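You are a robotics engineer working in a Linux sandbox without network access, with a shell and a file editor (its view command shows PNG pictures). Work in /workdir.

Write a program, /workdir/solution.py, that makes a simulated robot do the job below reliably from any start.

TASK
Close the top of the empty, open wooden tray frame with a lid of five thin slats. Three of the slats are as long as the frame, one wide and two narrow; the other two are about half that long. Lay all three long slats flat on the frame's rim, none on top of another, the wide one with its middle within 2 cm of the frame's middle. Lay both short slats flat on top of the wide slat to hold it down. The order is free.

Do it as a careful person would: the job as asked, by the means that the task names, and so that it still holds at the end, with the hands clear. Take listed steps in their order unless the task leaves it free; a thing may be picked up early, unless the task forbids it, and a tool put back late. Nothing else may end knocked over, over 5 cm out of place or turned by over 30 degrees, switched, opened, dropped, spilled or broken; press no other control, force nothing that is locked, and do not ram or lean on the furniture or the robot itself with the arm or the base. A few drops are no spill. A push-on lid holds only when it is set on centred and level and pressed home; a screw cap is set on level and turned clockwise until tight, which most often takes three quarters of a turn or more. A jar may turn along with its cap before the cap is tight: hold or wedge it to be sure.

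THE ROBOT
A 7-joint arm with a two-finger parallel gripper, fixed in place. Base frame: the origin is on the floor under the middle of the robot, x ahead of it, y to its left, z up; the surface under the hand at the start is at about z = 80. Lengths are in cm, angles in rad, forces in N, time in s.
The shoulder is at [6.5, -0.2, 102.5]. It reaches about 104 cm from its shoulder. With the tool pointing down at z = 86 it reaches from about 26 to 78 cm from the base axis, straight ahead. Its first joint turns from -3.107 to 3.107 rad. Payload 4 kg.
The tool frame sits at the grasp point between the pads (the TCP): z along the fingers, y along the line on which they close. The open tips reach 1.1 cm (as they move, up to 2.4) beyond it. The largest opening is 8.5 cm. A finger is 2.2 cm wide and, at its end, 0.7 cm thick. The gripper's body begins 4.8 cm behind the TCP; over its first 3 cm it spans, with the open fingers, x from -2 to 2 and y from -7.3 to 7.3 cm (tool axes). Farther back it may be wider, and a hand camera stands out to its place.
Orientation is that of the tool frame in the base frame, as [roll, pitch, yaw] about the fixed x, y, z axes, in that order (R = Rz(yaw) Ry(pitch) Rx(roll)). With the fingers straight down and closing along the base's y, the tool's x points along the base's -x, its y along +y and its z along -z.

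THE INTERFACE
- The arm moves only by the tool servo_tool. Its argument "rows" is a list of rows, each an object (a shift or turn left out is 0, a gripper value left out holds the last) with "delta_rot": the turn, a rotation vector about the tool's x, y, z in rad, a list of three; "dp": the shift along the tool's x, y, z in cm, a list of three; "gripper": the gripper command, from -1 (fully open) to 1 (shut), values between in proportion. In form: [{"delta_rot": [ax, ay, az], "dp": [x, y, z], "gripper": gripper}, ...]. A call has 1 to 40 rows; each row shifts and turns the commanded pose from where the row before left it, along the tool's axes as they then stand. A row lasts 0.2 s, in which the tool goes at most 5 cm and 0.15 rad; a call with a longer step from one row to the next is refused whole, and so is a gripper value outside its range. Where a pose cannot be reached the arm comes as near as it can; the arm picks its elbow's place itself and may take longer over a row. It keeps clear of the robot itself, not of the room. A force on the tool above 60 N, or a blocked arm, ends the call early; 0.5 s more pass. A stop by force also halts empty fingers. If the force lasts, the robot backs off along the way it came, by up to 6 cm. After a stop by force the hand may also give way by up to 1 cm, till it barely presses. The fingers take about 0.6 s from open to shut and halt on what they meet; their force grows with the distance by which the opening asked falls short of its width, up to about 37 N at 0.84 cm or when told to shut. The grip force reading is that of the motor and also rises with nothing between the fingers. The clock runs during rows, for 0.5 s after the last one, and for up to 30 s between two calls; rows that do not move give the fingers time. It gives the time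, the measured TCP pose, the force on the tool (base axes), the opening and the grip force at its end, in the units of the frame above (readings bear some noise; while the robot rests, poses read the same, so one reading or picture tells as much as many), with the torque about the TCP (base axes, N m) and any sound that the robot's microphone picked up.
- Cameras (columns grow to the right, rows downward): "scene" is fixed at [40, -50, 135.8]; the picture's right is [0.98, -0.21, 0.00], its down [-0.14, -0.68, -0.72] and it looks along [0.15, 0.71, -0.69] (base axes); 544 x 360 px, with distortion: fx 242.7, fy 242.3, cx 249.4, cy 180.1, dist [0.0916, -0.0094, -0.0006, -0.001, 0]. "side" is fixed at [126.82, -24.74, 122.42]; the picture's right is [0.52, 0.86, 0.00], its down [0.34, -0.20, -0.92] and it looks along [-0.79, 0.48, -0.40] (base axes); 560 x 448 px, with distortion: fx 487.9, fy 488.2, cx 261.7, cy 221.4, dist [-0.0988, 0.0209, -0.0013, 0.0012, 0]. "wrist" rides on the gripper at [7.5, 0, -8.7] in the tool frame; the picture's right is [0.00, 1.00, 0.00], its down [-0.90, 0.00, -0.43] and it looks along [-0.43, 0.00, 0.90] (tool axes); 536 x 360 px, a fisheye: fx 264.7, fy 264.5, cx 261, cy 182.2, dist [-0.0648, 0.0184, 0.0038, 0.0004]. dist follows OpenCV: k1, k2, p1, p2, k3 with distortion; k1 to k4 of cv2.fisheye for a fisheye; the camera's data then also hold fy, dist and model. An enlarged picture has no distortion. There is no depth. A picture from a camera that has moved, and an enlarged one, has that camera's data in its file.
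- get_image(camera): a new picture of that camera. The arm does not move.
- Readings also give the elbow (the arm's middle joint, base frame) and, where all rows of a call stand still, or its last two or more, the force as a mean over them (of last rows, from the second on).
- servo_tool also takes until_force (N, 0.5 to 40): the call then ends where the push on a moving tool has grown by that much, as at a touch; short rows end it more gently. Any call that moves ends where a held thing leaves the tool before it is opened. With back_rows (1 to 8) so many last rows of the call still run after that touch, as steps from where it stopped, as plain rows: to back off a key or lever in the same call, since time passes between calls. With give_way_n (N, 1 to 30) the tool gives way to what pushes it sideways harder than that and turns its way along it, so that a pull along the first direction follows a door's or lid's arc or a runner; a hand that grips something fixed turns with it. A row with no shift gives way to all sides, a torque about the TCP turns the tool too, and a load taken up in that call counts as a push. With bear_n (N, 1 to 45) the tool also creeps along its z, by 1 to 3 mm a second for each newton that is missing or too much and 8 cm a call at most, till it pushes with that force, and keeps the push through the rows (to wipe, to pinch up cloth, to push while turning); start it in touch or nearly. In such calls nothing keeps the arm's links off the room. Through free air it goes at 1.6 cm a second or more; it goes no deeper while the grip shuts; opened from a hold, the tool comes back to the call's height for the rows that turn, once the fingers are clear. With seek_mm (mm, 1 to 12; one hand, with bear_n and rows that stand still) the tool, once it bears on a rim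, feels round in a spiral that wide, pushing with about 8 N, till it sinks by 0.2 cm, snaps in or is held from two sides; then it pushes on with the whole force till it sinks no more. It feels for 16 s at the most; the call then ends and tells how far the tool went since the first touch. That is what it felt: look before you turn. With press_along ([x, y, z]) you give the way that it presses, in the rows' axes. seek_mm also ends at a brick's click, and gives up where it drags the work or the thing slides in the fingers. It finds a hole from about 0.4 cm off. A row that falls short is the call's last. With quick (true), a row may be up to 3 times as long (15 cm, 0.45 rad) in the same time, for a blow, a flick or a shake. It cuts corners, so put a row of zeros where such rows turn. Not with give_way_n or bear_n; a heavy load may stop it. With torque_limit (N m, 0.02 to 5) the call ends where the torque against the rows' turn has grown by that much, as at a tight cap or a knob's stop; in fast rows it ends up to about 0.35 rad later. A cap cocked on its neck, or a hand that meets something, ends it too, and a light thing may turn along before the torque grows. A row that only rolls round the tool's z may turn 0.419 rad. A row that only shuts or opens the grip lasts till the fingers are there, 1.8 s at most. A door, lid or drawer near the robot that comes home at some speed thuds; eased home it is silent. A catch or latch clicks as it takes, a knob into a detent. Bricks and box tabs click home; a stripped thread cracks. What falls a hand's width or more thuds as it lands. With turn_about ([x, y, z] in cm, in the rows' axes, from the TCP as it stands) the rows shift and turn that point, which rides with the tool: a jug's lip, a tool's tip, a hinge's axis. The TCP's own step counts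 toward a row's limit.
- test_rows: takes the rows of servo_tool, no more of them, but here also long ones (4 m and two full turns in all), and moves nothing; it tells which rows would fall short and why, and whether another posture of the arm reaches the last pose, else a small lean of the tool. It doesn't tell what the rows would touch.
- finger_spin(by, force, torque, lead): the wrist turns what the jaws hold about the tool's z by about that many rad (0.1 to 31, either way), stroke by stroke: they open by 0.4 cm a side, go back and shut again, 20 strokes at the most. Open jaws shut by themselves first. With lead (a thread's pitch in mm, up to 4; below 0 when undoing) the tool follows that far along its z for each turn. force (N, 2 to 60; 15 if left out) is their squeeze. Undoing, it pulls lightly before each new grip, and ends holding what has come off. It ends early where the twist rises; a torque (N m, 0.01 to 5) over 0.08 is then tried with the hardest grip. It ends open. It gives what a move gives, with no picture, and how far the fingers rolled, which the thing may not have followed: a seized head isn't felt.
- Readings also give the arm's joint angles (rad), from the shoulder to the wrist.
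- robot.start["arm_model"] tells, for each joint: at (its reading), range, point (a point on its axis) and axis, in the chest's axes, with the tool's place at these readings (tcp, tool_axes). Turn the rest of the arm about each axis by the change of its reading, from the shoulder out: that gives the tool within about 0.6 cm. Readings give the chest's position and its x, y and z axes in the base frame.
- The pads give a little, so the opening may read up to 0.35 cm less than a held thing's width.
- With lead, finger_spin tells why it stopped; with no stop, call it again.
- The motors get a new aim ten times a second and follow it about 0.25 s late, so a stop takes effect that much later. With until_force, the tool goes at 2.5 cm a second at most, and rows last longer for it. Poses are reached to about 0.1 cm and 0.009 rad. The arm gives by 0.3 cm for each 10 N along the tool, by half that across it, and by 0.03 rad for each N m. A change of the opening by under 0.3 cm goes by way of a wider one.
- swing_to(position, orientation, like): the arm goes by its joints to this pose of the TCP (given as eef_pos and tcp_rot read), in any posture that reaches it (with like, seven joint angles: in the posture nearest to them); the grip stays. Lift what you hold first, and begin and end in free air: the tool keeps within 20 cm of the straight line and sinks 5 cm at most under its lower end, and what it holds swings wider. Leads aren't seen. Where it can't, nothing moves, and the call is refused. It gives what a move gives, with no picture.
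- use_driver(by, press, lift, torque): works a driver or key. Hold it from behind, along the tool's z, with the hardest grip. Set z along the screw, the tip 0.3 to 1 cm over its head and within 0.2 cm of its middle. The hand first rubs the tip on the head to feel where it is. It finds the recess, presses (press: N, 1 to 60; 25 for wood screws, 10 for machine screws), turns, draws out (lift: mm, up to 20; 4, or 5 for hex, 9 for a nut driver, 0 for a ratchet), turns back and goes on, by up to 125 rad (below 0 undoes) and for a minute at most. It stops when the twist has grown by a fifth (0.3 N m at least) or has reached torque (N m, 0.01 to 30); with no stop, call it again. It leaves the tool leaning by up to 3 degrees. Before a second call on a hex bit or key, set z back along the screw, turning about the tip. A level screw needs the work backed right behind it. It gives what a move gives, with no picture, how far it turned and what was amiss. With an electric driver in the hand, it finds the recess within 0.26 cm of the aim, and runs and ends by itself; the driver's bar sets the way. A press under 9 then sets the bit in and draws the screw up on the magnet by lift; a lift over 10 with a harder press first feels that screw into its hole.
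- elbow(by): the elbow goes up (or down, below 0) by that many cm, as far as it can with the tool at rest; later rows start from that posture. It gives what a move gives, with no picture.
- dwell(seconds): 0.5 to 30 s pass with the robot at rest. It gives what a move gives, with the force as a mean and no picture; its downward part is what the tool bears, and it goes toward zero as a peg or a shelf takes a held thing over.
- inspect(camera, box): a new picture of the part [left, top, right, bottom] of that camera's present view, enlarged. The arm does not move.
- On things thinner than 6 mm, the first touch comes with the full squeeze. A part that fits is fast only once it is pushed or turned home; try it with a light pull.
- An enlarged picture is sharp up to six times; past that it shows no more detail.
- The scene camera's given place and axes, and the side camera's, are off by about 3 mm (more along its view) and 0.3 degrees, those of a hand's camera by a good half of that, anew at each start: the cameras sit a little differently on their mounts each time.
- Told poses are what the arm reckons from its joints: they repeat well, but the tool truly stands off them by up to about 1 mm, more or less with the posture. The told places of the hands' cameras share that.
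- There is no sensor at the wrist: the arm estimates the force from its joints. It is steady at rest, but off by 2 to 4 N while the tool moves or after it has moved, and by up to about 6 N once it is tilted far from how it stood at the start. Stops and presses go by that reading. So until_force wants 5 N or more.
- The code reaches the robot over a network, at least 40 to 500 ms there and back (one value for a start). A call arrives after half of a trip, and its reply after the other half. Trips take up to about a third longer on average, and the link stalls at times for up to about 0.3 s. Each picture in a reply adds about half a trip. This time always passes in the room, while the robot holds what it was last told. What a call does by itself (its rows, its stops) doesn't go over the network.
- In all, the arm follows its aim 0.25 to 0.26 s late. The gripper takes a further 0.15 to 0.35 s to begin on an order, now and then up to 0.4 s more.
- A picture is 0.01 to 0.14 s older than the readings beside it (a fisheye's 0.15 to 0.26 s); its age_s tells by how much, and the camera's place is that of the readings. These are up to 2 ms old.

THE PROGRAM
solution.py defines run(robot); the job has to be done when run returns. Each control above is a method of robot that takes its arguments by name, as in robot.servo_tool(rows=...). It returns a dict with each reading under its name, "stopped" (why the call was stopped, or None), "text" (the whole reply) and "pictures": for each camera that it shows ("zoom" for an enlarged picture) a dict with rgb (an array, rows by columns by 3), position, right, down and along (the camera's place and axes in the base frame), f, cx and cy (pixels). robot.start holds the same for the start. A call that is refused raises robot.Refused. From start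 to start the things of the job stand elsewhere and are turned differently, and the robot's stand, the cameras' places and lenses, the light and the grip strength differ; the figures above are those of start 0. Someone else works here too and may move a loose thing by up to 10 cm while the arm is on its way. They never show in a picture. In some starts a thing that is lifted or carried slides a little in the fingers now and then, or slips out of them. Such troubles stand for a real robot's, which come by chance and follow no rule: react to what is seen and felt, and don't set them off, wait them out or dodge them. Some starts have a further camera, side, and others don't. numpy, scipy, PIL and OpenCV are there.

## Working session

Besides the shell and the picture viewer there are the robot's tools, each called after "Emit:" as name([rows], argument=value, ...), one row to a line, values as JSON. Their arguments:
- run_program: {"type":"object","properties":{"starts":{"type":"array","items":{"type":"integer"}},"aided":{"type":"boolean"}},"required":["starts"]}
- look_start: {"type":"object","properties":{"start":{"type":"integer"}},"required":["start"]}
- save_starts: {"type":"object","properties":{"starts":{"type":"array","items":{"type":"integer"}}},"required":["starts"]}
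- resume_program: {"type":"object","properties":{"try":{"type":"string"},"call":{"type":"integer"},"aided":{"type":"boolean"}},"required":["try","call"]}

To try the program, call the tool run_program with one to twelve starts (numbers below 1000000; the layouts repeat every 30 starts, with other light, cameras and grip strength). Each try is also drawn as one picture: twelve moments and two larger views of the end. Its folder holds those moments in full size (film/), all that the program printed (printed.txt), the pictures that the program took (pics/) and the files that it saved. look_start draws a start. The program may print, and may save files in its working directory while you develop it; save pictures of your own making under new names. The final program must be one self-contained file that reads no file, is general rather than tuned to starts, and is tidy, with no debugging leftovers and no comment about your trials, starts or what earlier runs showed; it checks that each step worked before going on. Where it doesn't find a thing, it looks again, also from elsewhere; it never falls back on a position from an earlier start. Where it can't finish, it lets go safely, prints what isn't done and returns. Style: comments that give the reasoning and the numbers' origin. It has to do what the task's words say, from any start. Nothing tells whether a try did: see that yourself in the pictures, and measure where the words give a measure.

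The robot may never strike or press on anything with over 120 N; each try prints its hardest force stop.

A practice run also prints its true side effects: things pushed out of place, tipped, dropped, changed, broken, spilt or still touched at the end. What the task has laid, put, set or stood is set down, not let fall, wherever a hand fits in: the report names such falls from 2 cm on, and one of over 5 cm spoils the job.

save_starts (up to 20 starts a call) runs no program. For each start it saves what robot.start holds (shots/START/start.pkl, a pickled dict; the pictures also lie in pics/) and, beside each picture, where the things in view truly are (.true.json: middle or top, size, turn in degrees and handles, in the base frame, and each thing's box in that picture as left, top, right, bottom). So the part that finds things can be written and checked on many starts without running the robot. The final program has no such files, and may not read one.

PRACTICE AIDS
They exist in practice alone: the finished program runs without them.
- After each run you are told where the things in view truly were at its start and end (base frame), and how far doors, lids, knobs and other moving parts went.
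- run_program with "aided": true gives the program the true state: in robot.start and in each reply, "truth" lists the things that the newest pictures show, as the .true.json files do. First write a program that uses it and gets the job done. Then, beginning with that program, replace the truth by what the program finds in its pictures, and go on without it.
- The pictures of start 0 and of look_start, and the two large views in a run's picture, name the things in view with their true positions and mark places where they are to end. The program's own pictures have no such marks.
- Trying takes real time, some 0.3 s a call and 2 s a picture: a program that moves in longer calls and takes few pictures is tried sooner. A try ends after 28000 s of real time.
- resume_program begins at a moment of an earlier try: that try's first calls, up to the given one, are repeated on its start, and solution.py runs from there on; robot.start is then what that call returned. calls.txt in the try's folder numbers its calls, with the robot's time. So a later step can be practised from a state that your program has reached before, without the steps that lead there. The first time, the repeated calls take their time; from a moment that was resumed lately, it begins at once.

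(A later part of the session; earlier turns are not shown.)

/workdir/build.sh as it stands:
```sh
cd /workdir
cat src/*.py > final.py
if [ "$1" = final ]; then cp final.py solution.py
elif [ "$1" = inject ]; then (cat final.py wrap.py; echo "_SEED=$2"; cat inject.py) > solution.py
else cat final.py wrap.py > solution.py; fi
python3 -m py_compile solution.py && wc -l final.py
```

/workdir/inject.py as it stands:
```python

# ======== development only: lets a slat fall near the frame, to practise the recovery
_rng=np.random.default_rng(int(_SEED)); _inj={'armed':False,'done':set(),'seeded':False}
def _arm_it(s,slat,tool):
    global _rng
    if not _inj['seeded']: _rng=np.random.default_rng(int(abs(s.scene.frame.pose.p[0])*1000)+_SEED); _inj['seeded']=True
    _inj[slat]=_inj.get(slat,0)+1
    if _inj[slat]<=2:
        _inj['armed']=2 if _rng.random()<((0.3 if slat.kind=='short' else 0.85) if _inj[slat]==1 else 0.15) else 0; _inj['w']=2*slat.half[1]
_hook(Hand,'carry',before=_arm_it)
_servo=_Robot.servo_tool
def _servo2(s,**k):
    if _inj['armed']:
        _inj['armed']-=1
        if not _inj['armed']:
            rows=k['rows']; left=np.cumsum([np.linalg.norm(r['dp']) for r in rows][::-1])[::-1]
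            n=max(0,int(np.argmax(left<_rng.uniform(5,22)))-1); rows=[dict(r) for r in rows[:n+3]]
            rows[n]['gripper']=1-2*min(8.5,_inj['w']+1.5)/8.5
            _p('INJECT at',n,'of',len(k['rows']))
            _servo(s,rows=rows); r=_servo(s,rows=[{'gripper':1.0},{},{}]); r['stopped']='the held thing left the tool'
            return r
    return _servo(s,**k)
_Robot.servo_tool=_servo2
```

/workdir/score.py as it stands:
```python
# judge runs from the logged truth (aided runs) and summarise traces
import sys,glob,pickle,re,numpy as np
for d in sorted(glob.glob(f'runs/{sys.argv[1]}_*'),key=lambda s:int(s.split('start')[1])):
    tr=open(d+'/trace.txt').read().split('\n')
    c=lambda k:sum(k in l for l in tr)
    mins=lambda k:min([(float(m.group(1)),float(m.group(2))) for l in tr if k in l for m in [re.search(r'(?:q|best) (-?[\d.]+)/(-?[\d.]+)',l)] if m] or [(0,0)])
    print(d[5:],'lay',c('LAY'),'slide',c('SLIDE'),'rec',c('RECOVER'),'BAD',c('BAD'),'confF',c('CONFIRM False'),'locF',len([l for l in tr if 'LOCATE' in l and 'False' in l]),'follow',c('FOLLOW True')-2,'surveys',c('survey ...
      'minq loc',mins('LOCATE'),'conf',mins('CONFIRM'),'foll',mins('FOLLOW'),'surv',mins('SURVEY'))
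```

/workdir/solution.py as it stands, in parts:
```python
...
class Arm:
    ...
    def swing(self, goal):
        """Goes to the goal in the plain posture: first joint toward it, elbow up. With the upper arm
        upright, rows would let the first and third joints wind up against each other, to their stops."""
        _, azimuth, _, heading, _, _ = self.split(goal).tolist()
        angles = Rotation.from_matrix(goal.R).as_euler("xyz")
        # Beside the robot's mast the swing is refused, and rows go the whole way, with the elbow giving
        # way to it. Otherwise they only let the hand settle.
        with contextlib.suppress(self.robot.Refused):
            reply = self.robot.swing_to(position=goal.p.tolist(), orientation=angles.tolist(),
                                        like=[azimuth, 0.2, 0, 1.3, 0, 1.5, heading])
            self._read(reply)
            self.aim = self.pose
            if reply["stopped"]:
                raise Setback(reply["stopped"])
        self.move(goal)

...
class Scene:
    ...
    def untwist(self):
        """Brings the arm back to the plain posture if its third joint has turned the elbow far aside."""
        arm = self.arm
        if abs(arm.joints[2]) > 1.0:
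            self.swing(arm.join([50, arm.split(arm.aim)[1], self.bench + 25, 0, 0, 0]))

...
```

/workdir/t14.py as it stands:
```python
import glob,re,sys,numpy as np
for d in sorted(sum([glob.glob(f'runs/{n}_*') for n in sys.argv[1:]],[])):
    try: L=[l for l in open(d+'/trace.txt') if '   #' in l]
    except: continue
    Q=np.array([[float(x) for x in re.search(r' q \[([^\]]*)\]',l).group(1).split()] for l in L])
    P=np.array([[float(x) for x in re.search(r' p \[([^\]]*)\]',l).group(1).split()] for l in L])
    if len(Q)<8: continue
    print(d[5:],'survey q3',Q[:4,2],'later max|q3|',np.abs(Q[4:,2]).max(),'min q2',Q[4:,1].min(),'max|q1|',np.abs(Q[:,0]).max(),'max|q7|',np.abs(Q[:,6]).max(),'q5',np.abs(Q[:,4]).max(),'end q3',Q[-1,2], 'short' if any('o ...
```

Emit:
run_program(starts=[60,61,63,68,71,77,80,88], aided=true)

```text
start 60: the program ran to its end; ended at 269 s after 125 calls; force stops 0; side effects: none; picture: runs/020_start60/film.png
truly, at the start (base frame, cm): long slat middle [85.6, 19.9, 80.6], turned -110.0 degrees; tray frame middle [50.2, 36.1, 82.3], turned 135.0 degrees; long slat middle [68.9, -4.7, 80.6], turned 58.0 degrees; wide slat middle [9.2, 45.1, 80.6], turned 135.0 degrees; short slat middle [54.4, 4.2, 80.6], turned 140.0 degrees; short slat middle [38.9, 24.7, 80.6], turned 175.0 degrees
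truly, at the end (base frame, cm): long slat middle [46.7, 32.2, 85.2], turned 135.0 degrees; tray frame middle [50.2, 36.1, 82.3], turned 135.0 degrees; long slat middle [54.1, 39.8, 85.2], turned -45.0 degrees; wide slat middle [50.4, 35.9, 85.2], turned -45.0 degrees; short slat middle [55.0, 31.2, 86.4], turned 135.0 degrees; short slat middle [45.4, 40.8, 86.4], turned -45.0 degrees; dry leaf middle [58.4, 48.3, 80.3], turned 78.0 degrees; dry leaf middle [56.5, 55.4, 80.5], turned -16.0 degrees; dry leaf middle [42.3, 59.3, 80.5], turned 71.0 degrees; dry leaf middle [79.2, 28.3, 80.2], turned 66.0 degrees; dry leaf middle [69.4, 59.0, 80.4], turned -178.0 degrees; dry leaf middle [81.4, 44.3, 80.5], turned 106.0 degrees; dry leaf middle [55.2, 66.9, 80.2], turned 36.0 degrees; dry leaf middle [71.3, 61.3, 80.7], turned -78.0 degrees; dry leaf middle [66.6, 69.8, 80.3], turned 164.0 degrees; dry leaf middle [74.3, 65.9, 80.4], turned 82.0 degrees
Setback with a short slat: the slat slipped out of the fingers
The lid is laid.

start 61: the program ran to its end; ended at 214 s after 110 calls; force stops 0; side effects: none; picture: runs/020_start61/film.png
truly, at the start (base frame, cm): long slat middle [68.5, 11.5, 80.6], turned -76.0 degrees; tray frame middle [41.4, 39.2, 82.3], turned -41.0 degrees; long slat middle [51.0, 4.2, 80.6], turned 141.0 degrees; wide slat middle [19.7, 59.4, 80.6], turned 135.0 degrees; short slat middle [30.2, 22.6, 80.6], turned 76.0 degrees; short slat middle [19.0, 32.7, 80.6], turned 159.0 degrees
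truly, at the end (base frame, cm): long slat middle [38.0, 35.3, 85.2], turned -41.0 degrees; tray frame middle [41.4, 39.2, 82.3], turned -41.0 degrees; long slat middle [45.1, 43.2, 85.2], turned 139.0 degrees; wide slat middle [41.5, 39.4, 85.2], turned -41.0 degrees; short slat middle [46.4, 34.7, 86.4], turned -41.0 degrees; short slat middle [36.2, 43.7, 86.4], turned -41.0 degrees; dry leaf middle [51.4, 48.3, 80.3], turned 78.0 degrees; dry leaf middle [49.4, 55.4, 80.5], turned -16.0 degrees; dry leaf middle [35.2, 59.3, 80.5], turned 71.0 degrees; dry leaf middle [62.3, 59.0, 80.4], turned -178.0 degrees; dry leaf middle [48.1, 66.9, 80.2], turned 36.0 degrees; dry leaf middle [64.2, 61.3, 80.7], turned -78.0 degrees; dry leaf middle [72.1, 28.3, 80.2], turned 66.0 degrees; dry leaf middle [74.3, 44.3, 80.5], turned 106.0 degrees; dry leaf middle [59.6, 69.8, 80.3], turned 164.0 degrees; dry leaf middle [67.2, 65.9, 80.4], turned 82.0 degrees
The lid is laid.

start 63: the program ran to its end; ended at 294 s after 155 calls; force stops 0; side effects: none; picture: runs/020_start63/film.png
truly, at the start (base frame, cm): long slat middle [82.0, 7.8, 80.6], turned -138.0 degrees; tray frame middle [49.5, 33.9, 82.3], turned -35.0 degrees; long slat middle [53.0, -7.1, 80.6], turned 154.0 degrees; wide slat middle [0.1, 44.8, 80.6], turned 135.0 degrees; short slat middle [39.7, 11.0, 80.6], turned -30.0 degrees; short slat middle [25.4, 31.7, 80.6], turned 86.0 degrees; dry leaf middle [54.9, 44.7, 80.3], turned 78.0 degrees; dry leaf middle [75.6, 24.7, 80.2], turned 66.0 degrees
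truly, at the end (base frame, cm): long slat middle [46.5, 29.6, 85.2], turned 145.0 degrees; tray frame middle [49.5, 33.9, 82.3], turned -35.0 degrees; long slat middle [52.6, 38.3, 85.2], turned 145.0 degrees; wide slat middle [49.5, 34.0, 85.2], turned -35.0 degrees; short slat middle [55.1, 30.1, 86.4], turned -35.0 degrees; short slat middle [44.1, 37.8, 86.4], turned -35.0 degrees; dry leaf middle [54.9, 44.7, 80.3], turned 78.0 degrees; dry leaf middle [53.0, 51.9, 80.5], turned -16.0 degrees; dry leaf middle [38.8, 55.7, 80.5], turned 71.0 degrees; dry leaf middle [75.6, 24.7, 80.2], turned 66.0 degrees; dry leaf middle [65.9, 55.4, 80.4], turned -178.0 degrees; dry leaf middle [77.8, 40.8, 80.5], turned 106.0 degrees; dry leaf middle [67.8, 57.8, 80.7], turned -78.0 degrees; dry leaf middle [51.7, 63.4, 80.2], turned 36.0 degrees; dry leaf middle [63.1, 66.2, 80.3], turned 164.0 degrees; dry leaf middle [70.8, 62.4, 80.4], turned 82.0 degrees
Setback with a narrow slat: the slat slipped out of the fingers
Setback with a narrow slat: the slat slipped out of the fingers
Setback with a short slat: the slat slipped out of the fingers
The lid is laid.

start 68: the program ran to its end; ended at 269 s after 143 calls; force stops 0; side effects: none; picture: runs/020_start68/film.png
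truly, at the start (base frame, cm): long slat middle [85.4, 17.4, 80.6], turned -89.0 degrees; tray frame middle [61.2, 37.8, 82.3], turned 132.0 degrees; long slat middle [68.8, 0.6, 80.6], turned 31.0 degrees; wide slat middle [24.2, 47.9, 80.6], turned 135.0 degrees; short slat middle [57.9, 11.7, 80.6], turned 154.0 degrees; short slat middle [48.5, 49.6, 80.6], turned 35.0 degrees; dry leaf middle [62.0, 51.8, 80.3], turned 78.0 degrees; dry leaf middle [82.7, 31.8, 80.2], turned 66.0 degrees
truly, at the end (base frame, cm): long slat middle [57.3, 34.3, 85.2], turned 132.0 degrees; tray frame middle [61.2, 37.8, 82.3], turned 133.0 degrees; long slat middle [65.2, 41.4, 85.2], turned -48.0 degrees; wide slat middle [61.1, 38.0, 85.2], turned -48.0 degrees; short slat middle [65.6, 32.8, 86.4], turned 133.0 degrees; short slat middle [56.6, 42.6, 86.4], turned -48.0 degrees; dry leaf middle [62.0, 51.8, 80.3], turned 78.0 degrees; dry leaf middle [82.7, 31.8, 80.2], turned 66.0 degrees; dry leaf middle [60.1, 58.9, 80.5], turned -16.0 degrees; dry leaf middle [84.9, 47.8, 80.5], turned 106.0 degrees; dry leaf middle [72.9, 62.5, 80.4], turned -178.0 degrees; dry leaf middle [45.9, 62.8, 80.5], turned 71.0 degrees; dry leaf middle [74.8, 64.9, 80.7], turned -78.0 degrees; dry leaf middle [50.4, 65.7, 80.2], turned 70.0 degrees; dry leaf middle [58.7, 70.5, 80.2], turned 36.0 degrees; dry leaf middle [85.3, 63.3, 80.4], turned -55.0 degrees
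Setback with a wide slat: the slat slipped out of the fingers
Setback with a wide slat: the slat slipped out of the fingers
Setback with a wide slat: the slat slipped out of the fingers
The lid is laid.

start 71: the program ran to its end; ended at 242 s after 117 calls; force stops 0; side effects: none; picture: runs/020_start71/film.png
truly, at the start (base frame, cm): long slat middle [91.3, 19.0, 80.6], turned 58.0 degrees; tray frame middle [53.7, 39.6, 82.3], turned 135.0 degrees; long slat middle [63.5, 4.7, 80.6], turned 174.0 degrees; wide slat middle [14.1, 44.5, 80.6], turned 135.0 degrees; short slat middle [53.0, 18.3, 80.6], turned 62.0 degrees; short slat middle [32.8, 34.1, 80.6], turned -120.0 degrees
truly, at the end (base frame, cm): long slat middle [50.1, 36.0, 85.2], turned -45.0 degrees; tray frame middle [53.7, 39.6, 82.3], turned 135.0 degrees; long slat middle [57.6, 43.5, 85.2], turned 135.0 degrees; wide slat middle [53.9, 39.6, 85.2], turned -45.0 degrees; short slat middle [58.4, 34.9, 86.4], turned -45.0 degrees; short slat middle [49.0, 44.3, 86.4], turned -45.0 degrees; dry leaf middle [62.0, 51.8, 80.3], turned 78.0 degrees; dry leaf middle [60.1, 58.9, 80.5], turned -16.0 degrees; dry leaf middle [45.9, 62.8, 80.5], turned 71.0 degrees; dry leaf middle [82.7, 31.8, 80.2], turned 66.0 degrees; dry leaf middle [72.9, 62.5, 80.4], turned -178.0 degrees; dry leaf middle [84.9, 47.8, 80.5], turned 106.0 degrees; dry leaf middle [58.7, 70.5, 80.2], turned 36.0 degrees; dry leaf middle [74.8, 64.9, 80.7], turned -78.0 degrees; dry leaf middle [70.2, 73.3, 80.3], turned 164.0 degrees; dry leaf middle [77.8, 69.5, 80.4], turned 82.0 degrees
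The lid is laid.

start 77: the program ran to its end; ended at 205 s after 110 calls; force stops 0; side effects: none; picture: runs/020_start77/film.png
truly, at the start (base frame, cm): long slat middle [77.2, 8.3, 80.6], turned -26.0 degrees; tray frame middle [51.0, 37.4, 82.3], turned 132.0 degrees; long slat middle [52.5, 2.1, 80.6], turned -53.0 degrees; wide slat middle [16.2, 51.1, 80.6], turned 135.0 degrees; short slat middle [37.3, 18.0, 80.6], turned 47.0 degrees; short slat middle [27.3, 28.8, 80.6], turned 16.0 degrees; dry leaf middle [42.3, 59.3, 80.5], turned 71.0 degrees; dry leaf middle [58.4, 48.3, 80.3], turned 78.0 degrees; dry leaf middle [46.9, 62.2, 80.2], turned 70.0 degrees; dry leaf middle [56.5, 55.4, 80.5], turned -16.0 degrees
truly, at the end (base frame, cm): long slat middle [47.1, 34.0, 85.2], turned -48.0 degrees; tray frame middle [51.0, 37.4, 82.3], turned 132.0 degrees; long slat middle [55.0, 41.1, 85.2], turned -48.0 degrees; wide slat middle [51.3, 37.3, 85.2], turned -48.0 degrees; short slat middle [55.7, 32.3, 86.4], turned -48.0 degrees; short slat middle [46.5, 42.4, 86.4], turned 132.0 degrees; dry leaf middle [58.4, 48.3, 80.3], turned 78.0 degrees; dry leaf middle [56.5, 55.4, 80.5], turned -16.0 degrees; dry leaf middle [42.3, 59.3, 80.5], turned 71.0 degrees; dry leaf middle [46.9, 62.2, 80.2], turned 70.0 degrees; dry leaf middle [69.4, 59.0, 80.4], turned -178.0 degrees; dry leaf middle [79.2, 28.3, 80.2], turned 66.0 degrees; dry leaf middle [81.4, 44.3, 80.5], turned 106.0 degrees; dry leaf middle [55.2, 66.9, 80.2], turned 36.0 degrees; dry leaf middle [71.3, 61.3, 80.7], turned -78.0 degrees; dry leaf middle [66.6, 69.8, 80.3], turned 164.0 degrees
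The lid is laid.

start 80: the program ran to its end; ended at 209 s after 110 calls; force stops 0; side effects: none; picture: runs/020_start80/film.png
truly, at the start (base frame, cm): long slat middle [76.7, 14.6, 80.6], turned 133.0 degrees; tray frame middle [48.2, 35.1, 82.3], turned 137.0 degrees; long slat middle [59.3, 3.3, 80.6], turned 172.0 degrees; wide slat middle [9.5, 68.8, 80.6], turned 135.0 degrees; short slat middle [26.5, 31.2, 80.6], turned 119.0 degrees; short slat middle [29.8, 50.8, 80.6], turned 2.0 degrees
truly, at the end (base frame, cm): long slat middle [44.7, 31.2, 85.2], turned 137.0 degrees; tray frame middle [48.2, 35.1, 82.3], turned 137.0 degrees; long slat middle [51.9, 38.9, 85.2], turned 137.0 degrees; wide slat middle [48.3, 35.1, 85.2], turned -43.0 degrees; short slat middle [53.0, 30.3, 86.4], turned -43.0 degrees; short slat middle [43.2, 39.5, 86.4], turned -43.0 degrees; dry leaf middle [58.4, 48.3, 80.3], turned 78.0 degrees; dry leaf middle [56.5, 55.4, 80.5], turned -16.0 degrees; dry leaf middle [42.3, 59.3, 80.5], turned 71.0 degrees; dry leaf middle [79.2, 28.3, 80.2], turned 66.0 degrees; dry leaf middle [69.4, 59.0, 80.4], turned -178.0 degrees; dry leaf middle [55.2, 66.9, 80.2], turned 36.0 degrees; dry leaf middle [81.4, 44.3, 80.5], turned 106.0 degrees; dry leaf middle [71.3, 61.3, 80.7], turned -78.0 degrees; dry leaf middle [66.6, 69.8, 80.3], turned 164.0 degrees
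The lid is laid.

start 88: the program ran to its end; ended at 251 s after 144 calls; force stops 0; side effects: none; picture: runs/020_start88/film.png
truly, at the start (base frame, cm): long slat middle [75.7, 8.8, 80.6], turned 30.0 degrees; tray frame middle [49.0, 32.3, 82.3], turned -33.0 degrees; long slat middle [63.4, 20.4, 80.6], turned 40.0 degrees; wide slat middle [33.6, 71.5, 80.6], turned 135.0 degrees; short slat middle [46.2, 6.4, 80.6], turned 143.0 degrees; short slat middle [31.0, 41.8, 80.6], turned -121.0 degrees; dry leaf middle [38.8, 55.8, 80.5], turned 71.0 degrees; dry leaf middle [54.9, 44.7, 80.3], turned 78.0 degrees; dry leaf middle [53.0, 51.9, 80.5], turned -16.0 degrees; dry leaf middle [51.7, 63.4, 80.2], turned 36.0 degrees
truly, at the end (base frame, cm): long slat middle [46.1, 28.1, 85.2], turned -33.0 degrees; tray frame middle [49.0, 32.3, 82.3], turned -33.0 degrees; long slat middle [52.0, 36.9, 85.2], turned -33.0 degrees; wide slat middle [49.1, 32.5, 85.2], turned -33.0 degrees; short slat middle [54.7, 28.8, 86.4], turned 147.0 degrees; short slat middle [43.4, 36.1, 86.4], turned 147.0 degrees; dry leaf middle [54.9, 44.7, 80.3], turned 78.0 degrees; dry leaf middle [53.0, 51.9, 80.5], turned -16.0 degrees; dry leaf middle [75.6, 24.7, 80.2], turned 66.0 degrees; dry leaf middle [38.8, 55.8, 80.5], turned 71.0 degrees; dry leaf middle [65.9, 55.4, 80.4], turned -178.0 degrees; dry leaf middle [77.8, 40.8, 80.5], turned 106.0 degrees; dry leaf middle [67.8, 57.8, 80.7], turned -78.0 degrees; dry leaf middle [51.7, 63.4, 80.2], turned 36.0 degrees; dry leaf middle [63.1, 66.2, 80.3], turned 164.0 degrees; dry leaf middle [70.8, 62.4, 80.4], turned 82.0 degrees
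Setback with a narrow slat: the slat slipped out of the fingers
Setback with a narrow slat: the slat slipped out of the fingers
The lid is laid.
```

```bash
cd /workdir && python t14.py 020; grep -c 'SWING REFUSED' runs/020_*/trace.txt;  grep -h 'SWING p' runs/020_*/trace.txt | awk '$1>35' | cut -c1-150; python score.py 020; grep -h BAD runs/020_*/trace.txt | cut -c1-150; grep -B4 'RECOVER' runs/020_start68/trace.txt | cut -c1-200; grep -v '   #' runs/020_start88/trace.txt | grep -E 'LAY|SLIDE|RECOV|LID|GRASP' | cut -c1-150
```

```text
020_start60 survey q3 [ 0.2  0.2 -0.1 -0.1] later max|q3| 0.8 min q2 0.0 max|q1| 1.5 max|q7| 2.2 q5 0.6 end q3 0.2 
020_start61 survey q3 [-0.1 -0.1 -0.  -0. ] later max|q3| 1.3 min q2 0.0 max|q1| 1.0 max|q7| 1.9 q5 0.9 end q3 -0.4 
020_start63 survey q3 [-0.1 -0.1 -0.  -0. ] later max|q3| 1.2 min q2 0.0 max|q1| 1.3 max|q7| 1.8 q5 0.8 end q3 -0.0 
020_start68 survey q3 [-1.3 -0.3 -0.3 -0. ] later max|q3| 0.7 min q2 0.0 max|q1| 1.2 max|q7| 1.6 q5 0.4 end q3 0.4 
020_start71 survey q3 [ 0.3  0.3 -0.  -0. ] later max|q3| 1.1 min q2 0.0 max|q1| 1.3 max|q7| 2.3 q5 0.9 end q3 -0.1 
020_start77 survey q3 [-1.1 -0.3 -0.3  0. ] later max|q3| 0.4 min q2 0.0 max|q1| 1.2 max|q7| 1.4 q5 0.3 end q3 0.4 
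020_start80 survey q3 [ 0.2  0.2 -0.1 -0.1] later max|q3| 1.3 min q2 0.0 max|q1| 1.4 max|q7| 1.8 q5 0.8 end q3 -0.3 
020_start88 survey q3 [-1.4 -0.2 -0.2  0.1] later max|q3| 0.8 min q2 0.0 max|q1| 1.4 max|q7| 1.4 q5 0.4 end q3 0.6 
runs/020_start60/trace.txt:1
runs/020_start61/trace.txt:1
runs/020_start63/trace.txt:1
runs/020_start68/trace.txt:1
runs/020_start71/trace.txt:1
runs/020_start77/trace.txt:1
runs/020_start80/trace.txt:1
runs/020_start88/trace.txt:1
020_start60 lay 6 slide 2 rec 1 BAD 0 confF 0 locF 0 follow 0 surveys 4 minq loc (0.81, 0.51) conf (0.83, 0.65) foll (0.73, 0.57) surv (0.79, 0.49)
020_start61 lay 5 slide 2 rec 0 BAD 0 confF 0 locF 0 follow 0 surveys 4 minq loc (0.81, 0.49) conf (0.86, 0.68) foll (0.61, 0.54) surv (0.86, 0.67)
020_start63 lay 8 slide 2 rec 3 BAD 0 confF 0 locF 0 follow 0 surveys 4 minq loc (0.79, 0.41) conf (0.87, 0.77) foll (0.74, 0.7) surv (0.82, 0.38)
020_start68 lay 7 slide 3 rec 3 BAD 0 confF 0 locF 0 follow 0 surveys 4 minq loc (0.82, 0.67) conf (0.88, 0.69) foll (0.72, 0.55) surv (0.79, 0.48)
020_start71 lay 5 slide 2 rec 0 BAD 1 confF 1 locF 0 follow 0 surveys 4 minq loc (0.81, 0.55) conf (0.14, 0.02) foll (0.62, 0.54) surv (0.85, 0.6)
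020_start77 lay 5 slide 2 rec 0 BAD 0 confF 0 locF 0 follow 0 surveys 4 minq loc (0.78, 0.64) conf (0.85, 0.58) foll (0.67, 0.3) surv (0.88, 0.83)
020_start80 lay 5 slide 2 rec 0 BAD 0 confF 0 locF 0 follow 0 surveys 4 minq loc (0.82, 0.71) conf (0.86, 0.64) foll (0.25, -0.1) surv (0.8, 0.43)
020_start88 lay 7 slide 2 rec 2 BAD 1 confF 1 locF 0 follow 0 surveys 4 minq loc (0.83, 0.76) conf (0.63, 0.09) foll (0.72, 0.72) surv (0.81, 0.32)
   50   CONFIRM False (best 0.14/0.02) n1 err [ 4.4  -4.08  0.  ] 0.0 tilt 0/0 BAD
  142   CONFIRM False (best 0.63/0.09) n1 err [-5.18  0.81  0.  ] 0.3 tilt 0/0 BAD
   79     #37 rows 7 7 p [24.34 48.05 81.97] w 7.81 F [-1.5, -1.5, -0.9] q [ 0.9  0.8 -0.4  1.6  0.4  0.9  0.8] 
   80     #38 rows 3  p [24.35 48.06 82.02] w 6.02 F [-1.6, -1.3, -1.3] q [ 0.9  0.8 -0.4  1.6  0.4  0.9  0.8] 
   82     #39 rows 5  p [24.38 48.04 86.01] w 6.02 F [-1.3, -0.2, -3.3] q [ 0.9  0.7 -0.5  1.5  0.4  1.   0.8] 
   84     #40 rows 29  p [31.69 47.82 87.63] w 0.0 F [-1.8, -0.8, -0.7] q [ 0.9  0.7 -0.3  1.4  0.2  1.1  0.4] stopped in row 8: the held thing left the tool; the commanded pose is 
   84 RECOVER wide
--
  106     #52 rows 2  p [26.73 48.04 83.63] w 7.81 F [-0.5, -1.3, 0.4] q [ 0.9  0.8 -0.4  1.5  0.3  0.9  0.7] 
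  108     #53 rows 7 7 p [26.73 48.03 82.02] w 7.81 F [-0.3, -0.4, -0.3] q [ 0.9  0.8 -0.4  1.5  0.3  0.9  0.7] 
  109     #54 rows 3  p [26.73 48.11 82.07] w 6.02 F [-0.8, -0.3, 0.1] q [ 0.9  0.8 -0.4  1.5  0.3  0.9  0.7] 
  112     #55 rows 5  p [26.71 48.03 86.01] w 0.0 F [-1.7, -1.4, -1.1] q [ 0.9  0.7 -0.4  1.5  0.3  1.   0.7] stopped in row 5: the held thing left the tool; the commanded pose is 
  112 RECOVER wide
--
  132     #66 rows 7 7 p [26.86 47.87 82.06] w 7.84 F [-0.7, 0.0, -0.4] q [ 0.9  0.8 -0.4  1.5  0.3  0.9  0.6] 
  134     #67 rows 3  p [26.84 47.92 82.07] w 6.02 F [-0.1, -0.4, -0.2] q [ 0.9  0.8 -0.4  1.5  0.3  0.9  0.6] 
  135     #68 rows 5  p [26.79 47.93 86.02] w 6.02 F [-1.0, 0.1, -1.4] q [ 0.9  0.7 -0.4  1.5  0.3  1.   0.7] 
  141     #69 rows 26  p [59.94 36.44 90.91] w 0.9 F [-1.6, -1.2, -0.3] q [ 0.7  1.   0.3  0.8 -0.2  1.4 -1.3] stopped in row 26: the held thing left the tool; the commanded pose is
  141 RECOVER wide
   44 LAY narrow (0, 5.2)
   48   GRASP tilt 0 x 0.0 roll 0 open 6.4 h 0.3 stretch 61.8
   69 LID [0.15 0.04 0.  ]
   69 LAY wide (0, 0)
   75   GRASP tilt 30 x -1.0 roll 0 open 7.8 h 1.2 stretch 71.9
  101 LID [0.11 0.04 0.  ] [ 0.06 -1.89  0.  ]
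  101 SLIDE wide [0.54 0.84 0.  ] 1.89 7.5
  115 LID [ 0.16  0.16 -0.  ] [ 0.13  0.06 -0.  ]
  115 LAY narrow (0, -5.2)
  119   GRASP tilt 0 x 0.0 roll 0 open 6.4 h 0.4 stretch 71.1
  129 RECOVER narrow
  136 LID [ 0.16  0.17 -0.  ] [ 0.15  0.07 -0.  ]
  136 LAY narrow (0, -5.2)
  139   GRASP tilt 0 x 0.0 roll 0 open 6.4 h 0.4 stretch 70.9
  148   GRASP tilt 10 x -0.4 roll 0 open 6.4 h 0.3 stretch 70.6
  157 RECOVER narrow
  163 LID [ 0.12  0.17 -0.  ] [ 0.12  0.07 -0.  ]
  163 LAY narrow (0, -5.2)
  167   GRASP tilt 10 x -0.4 roll 0 open 6.4 h 0.4 stretch 70.6
  188 LID [ 0.14  0.17 -0.  ] [ 0.12  0.07 -0.01] [-0.07 -1.37 -0.  ]
  188 SLIDE narrow [0.54 0.84 0.  ] 1.37 7.5
  203 LID [0.14 0.23 0.  ] [ 0.12  0.07 -0.01] [-0.06  0.02 -0.  ]
  203 LAY short (-6.7, 0)
  207   GRASP tilt 0 x 0.0 roll 0 open 6.4 h -0.0 stretch 49.8
  227 LID [ 0.17  0.3  -0.  ] [ 0.12  0.07 -0.01] [-0.07  0.07 -0.  ] [-0.1   0.08 -0.  ]
  227 LAY short (6.7, 0)
  231   GRASP tilt 0 x 0.0 roll 0 open 6.4 h -0.8 stretch 42.2
  251 LID [0.11 0.27 0.  ] [ 0.12  0.07 -0.01] [-0.1   0.03 -0.  ] [-0.13  0.05 -0.  ] [ 0.12 -0.01  0.  ]
```

```bash
cd /workdir && grep -v '   #' runs/020_start80/trace.txt | grep -E -B1 'FOLLOW' | cut -c1-150 | grep -v '^--'; grep -v '   #' runs/020_start68/trace.txt | awk '$1>=141 && $1<200' | cut -c1-150
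```

```text
   36   PIC 4 calibrate
   36   FOLLOW True 1 old 0.49 new 0.83 [ 0.45 -0.53] q 0.83/0.43 n2 err [-0.11  0.24  0.  ] 0.2 tilt 0/0
   42   PIC 5 calibrate
   42   FOLLOW True 1 old 0.39 new 0.84 [0.13 0.33] q 0.84/0.45 n2 err [ 0.01 -0.09  0.  ] 0.2 tilt 0/0
   58   PIC 8 lay
   58   FOLLOW False 1 old 0.80 new 0.81 [-0.05 -0.04] (best 0.81/0.60) n2 err [ 0.06 -0.06  0.  ] 0.2 tilt 0/0
   67   PIC 9 check_lid
   67   FOLLOW False 1 old 0.87 new 0.87 [ 0.03 -0.  ] (best 0.87/0.59) n2 err [ 0.06 -0.06  0.  ] 0.2 tilt 0/0
   90   PIC 12 lay
   90   FOLLOW False 2 old 0.76 new 0.75 [-0.02 -0.06] (best 0.76/0.50) n2 err [ 0.06 -0.06  0.  ] 0.2 tilt 0/0
  100   PIC 13 check_lid
  100   FOLLOW False 2 old 0.86 new 0.86 [-0.  0.] (best 0.86/0.29) n2 err [ 0.06 -0.06  0.  ] 0.2 tilt 0/0
  114   PIC 14 check_lid
  114   FOLLOW False 2 old 0.84 new 0.84 [0.01 0.03] (best 0.84/0.37) n2 err [ 0.06 -0.06  0.  ] 0.2 tilt 0/0
  131   PIC 17 lay
  131   FOLLOW False 3 old 0.00 new 0.00 [0.05 0.05] (best 0.25/-0.10) n5 err [ 0.06 -0.06  0.  ] 0.2 tilt 0/0
  141   PIC 18 check_lid
  141   FOLLOW False 3 old 0.75 new 0.81 [-0.04 -0.04] (best 0.81/0.75) n2 err [ 0.06 -0.06  0.  ] 0.2 tilt 0/0
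  155   PIC 19 check_lid
  155   FOLLOW False 3 old 0.84 new 0.85 [0.05 0.01] (best 0.85/0.77) n2 err [ 0.06 -0.06  0.  ] 0.2 tilt 0/0
  170   PIC 22 lay
  170   FOLLOW False 4 old 0.79 new 0.79 [-0.05  0.05] (best 0.79/0.71) n2 err [ 0.06 -0.06  0.  ] 0.2 tilt 0/0
  179   PIC 23 check_lid
  179   FOLLOW False 4 old 0.85 new 0.85 [0.01 0.01] (best 0.85/0.71) n2 err [ 0.06 -0.06  0.  ] 0.2 tilt 0/0
  200   PIC 26 lay
  200   FOLLOW False 5 old 0.79 new 0.79 [-0.    0.02] (best 0.79/0.64) n2 err [ 0.06 -0.06  0.  ] 0.2 tilt 0/0
  209   PIC 27 check_lid
  209   FOLLOW False 5 old 0.84 new 0.84 [0.02 0.01] (best 0.84/0.68) n2 err [ 0.06 -0.06  0.  ] 0.2 tilt 0/0
  141 RECOVER wide
  144   PIC 21 find
  144   LOCATE wide True [59.05 35.96 85.2 ] q 0.93/0.89 n1 err [0.13 0.08 0.  ] -0.6 tilt 0/0
  145   PIC 22 check_lid
  145   FOLLOW False 2 old 0.84 new 0.85 [ 0.03 -0.06] (best 0.85/0.66) n2 err [0.   0.04 0.  ] -0.7 tilt 0/0
  145   UNMOVED narrow True q 0.87/0.66 n1 err [0.11 0.03 0.  ] 0.3 tilt 0/0
  145   UNMOVED wide True q 0.93/0.89 n1 err [0.15 0.06 0.  ] -0.7 tilt 0/0
  145 LID [ 0.08 -0.04 -0.  ] [-0.07 -2.89 -0.  ]
  145 SLIDE wide [0.74 0.67 0.  ] 2.89 7.5
  160   PIC 23 check_lid
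  160   FOLLOW False 2 old 0.87 new 0.87 [0.   0.01] (best 0.87/0.64) n2 err [0.   0.04 0.  ] -0.7 tilt 0/0
  160   LOCATE wide True [61.13 37.82 85.2 ] q 0.92/0.88 n1 err [0.15 0.04 0.  ] -0.7 tilt 0/0
  160   UNMOVED narrow True q 0.83/0.64 n1 err [-0.   -0.01  0.  ] -0.5 tilt 0/0
  160 LID [ 0.03 -0.01  0.  ] [-0.07 -0.08  0.  ]
  160 LAY narrow (0, -5.2)
  166   PIC 24 find
  166   LOCATE narrow True [85.48 17.36 80.6 ] q 0.89/0.76 n1 err [-0.04 -0.08  0.  ] -0.8 tilt 0/0
  166   GRASP None
  166   GRASP None
  166   GRASP tilt 20 x -0.8 roll 8 open 6.4 h 1.4 stretch 71.9
  166 SLIDE narrow [-1. -0.  0.] 5 7.5
  183   PIC 25 find
  183   LOCATE narrow True [80.66 17.32 80.6 ] q 0.87/0.77 n1 err [-0.08 -0.06  0.  ] -0.0 tilt 0/0
  183   GRASP tilt 10 x -0.4 roll 8 open 6.4 h 1.4 stretch 71.8
  185   PIC 26 pick
  185   CONFIRM True q 0.88/0.69 n1 err [-0.09 -0.11  0.  ] -0.0 tilt 0/0
  197   PIC 27 lay
  197   FOLLOW False 3 old 0.66 new 0.72 [0.11 0.05] (best 0.72/0.55) n2 err [0.   0.04 0.  ] -0.7 tilt 0/0
  197   SET roll 6 [55.93 33.52 87.2 ]
```

```bash
cd /workdir && sed -i 's/in the plain posture: first joint/in the usual posture: first joint/; s/back to the plain posture/back to the usual posture/' src/*.py && sh build.sh final && awk 'length>120' solution.py; grep -n -i -E "truth|start [0-9]|trial|debug|open\(" solution.py; md5sum solution.py
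```

```text
1168 final.py
c13a190ce434cb66b36f8bebb74d099a  solution.py
```

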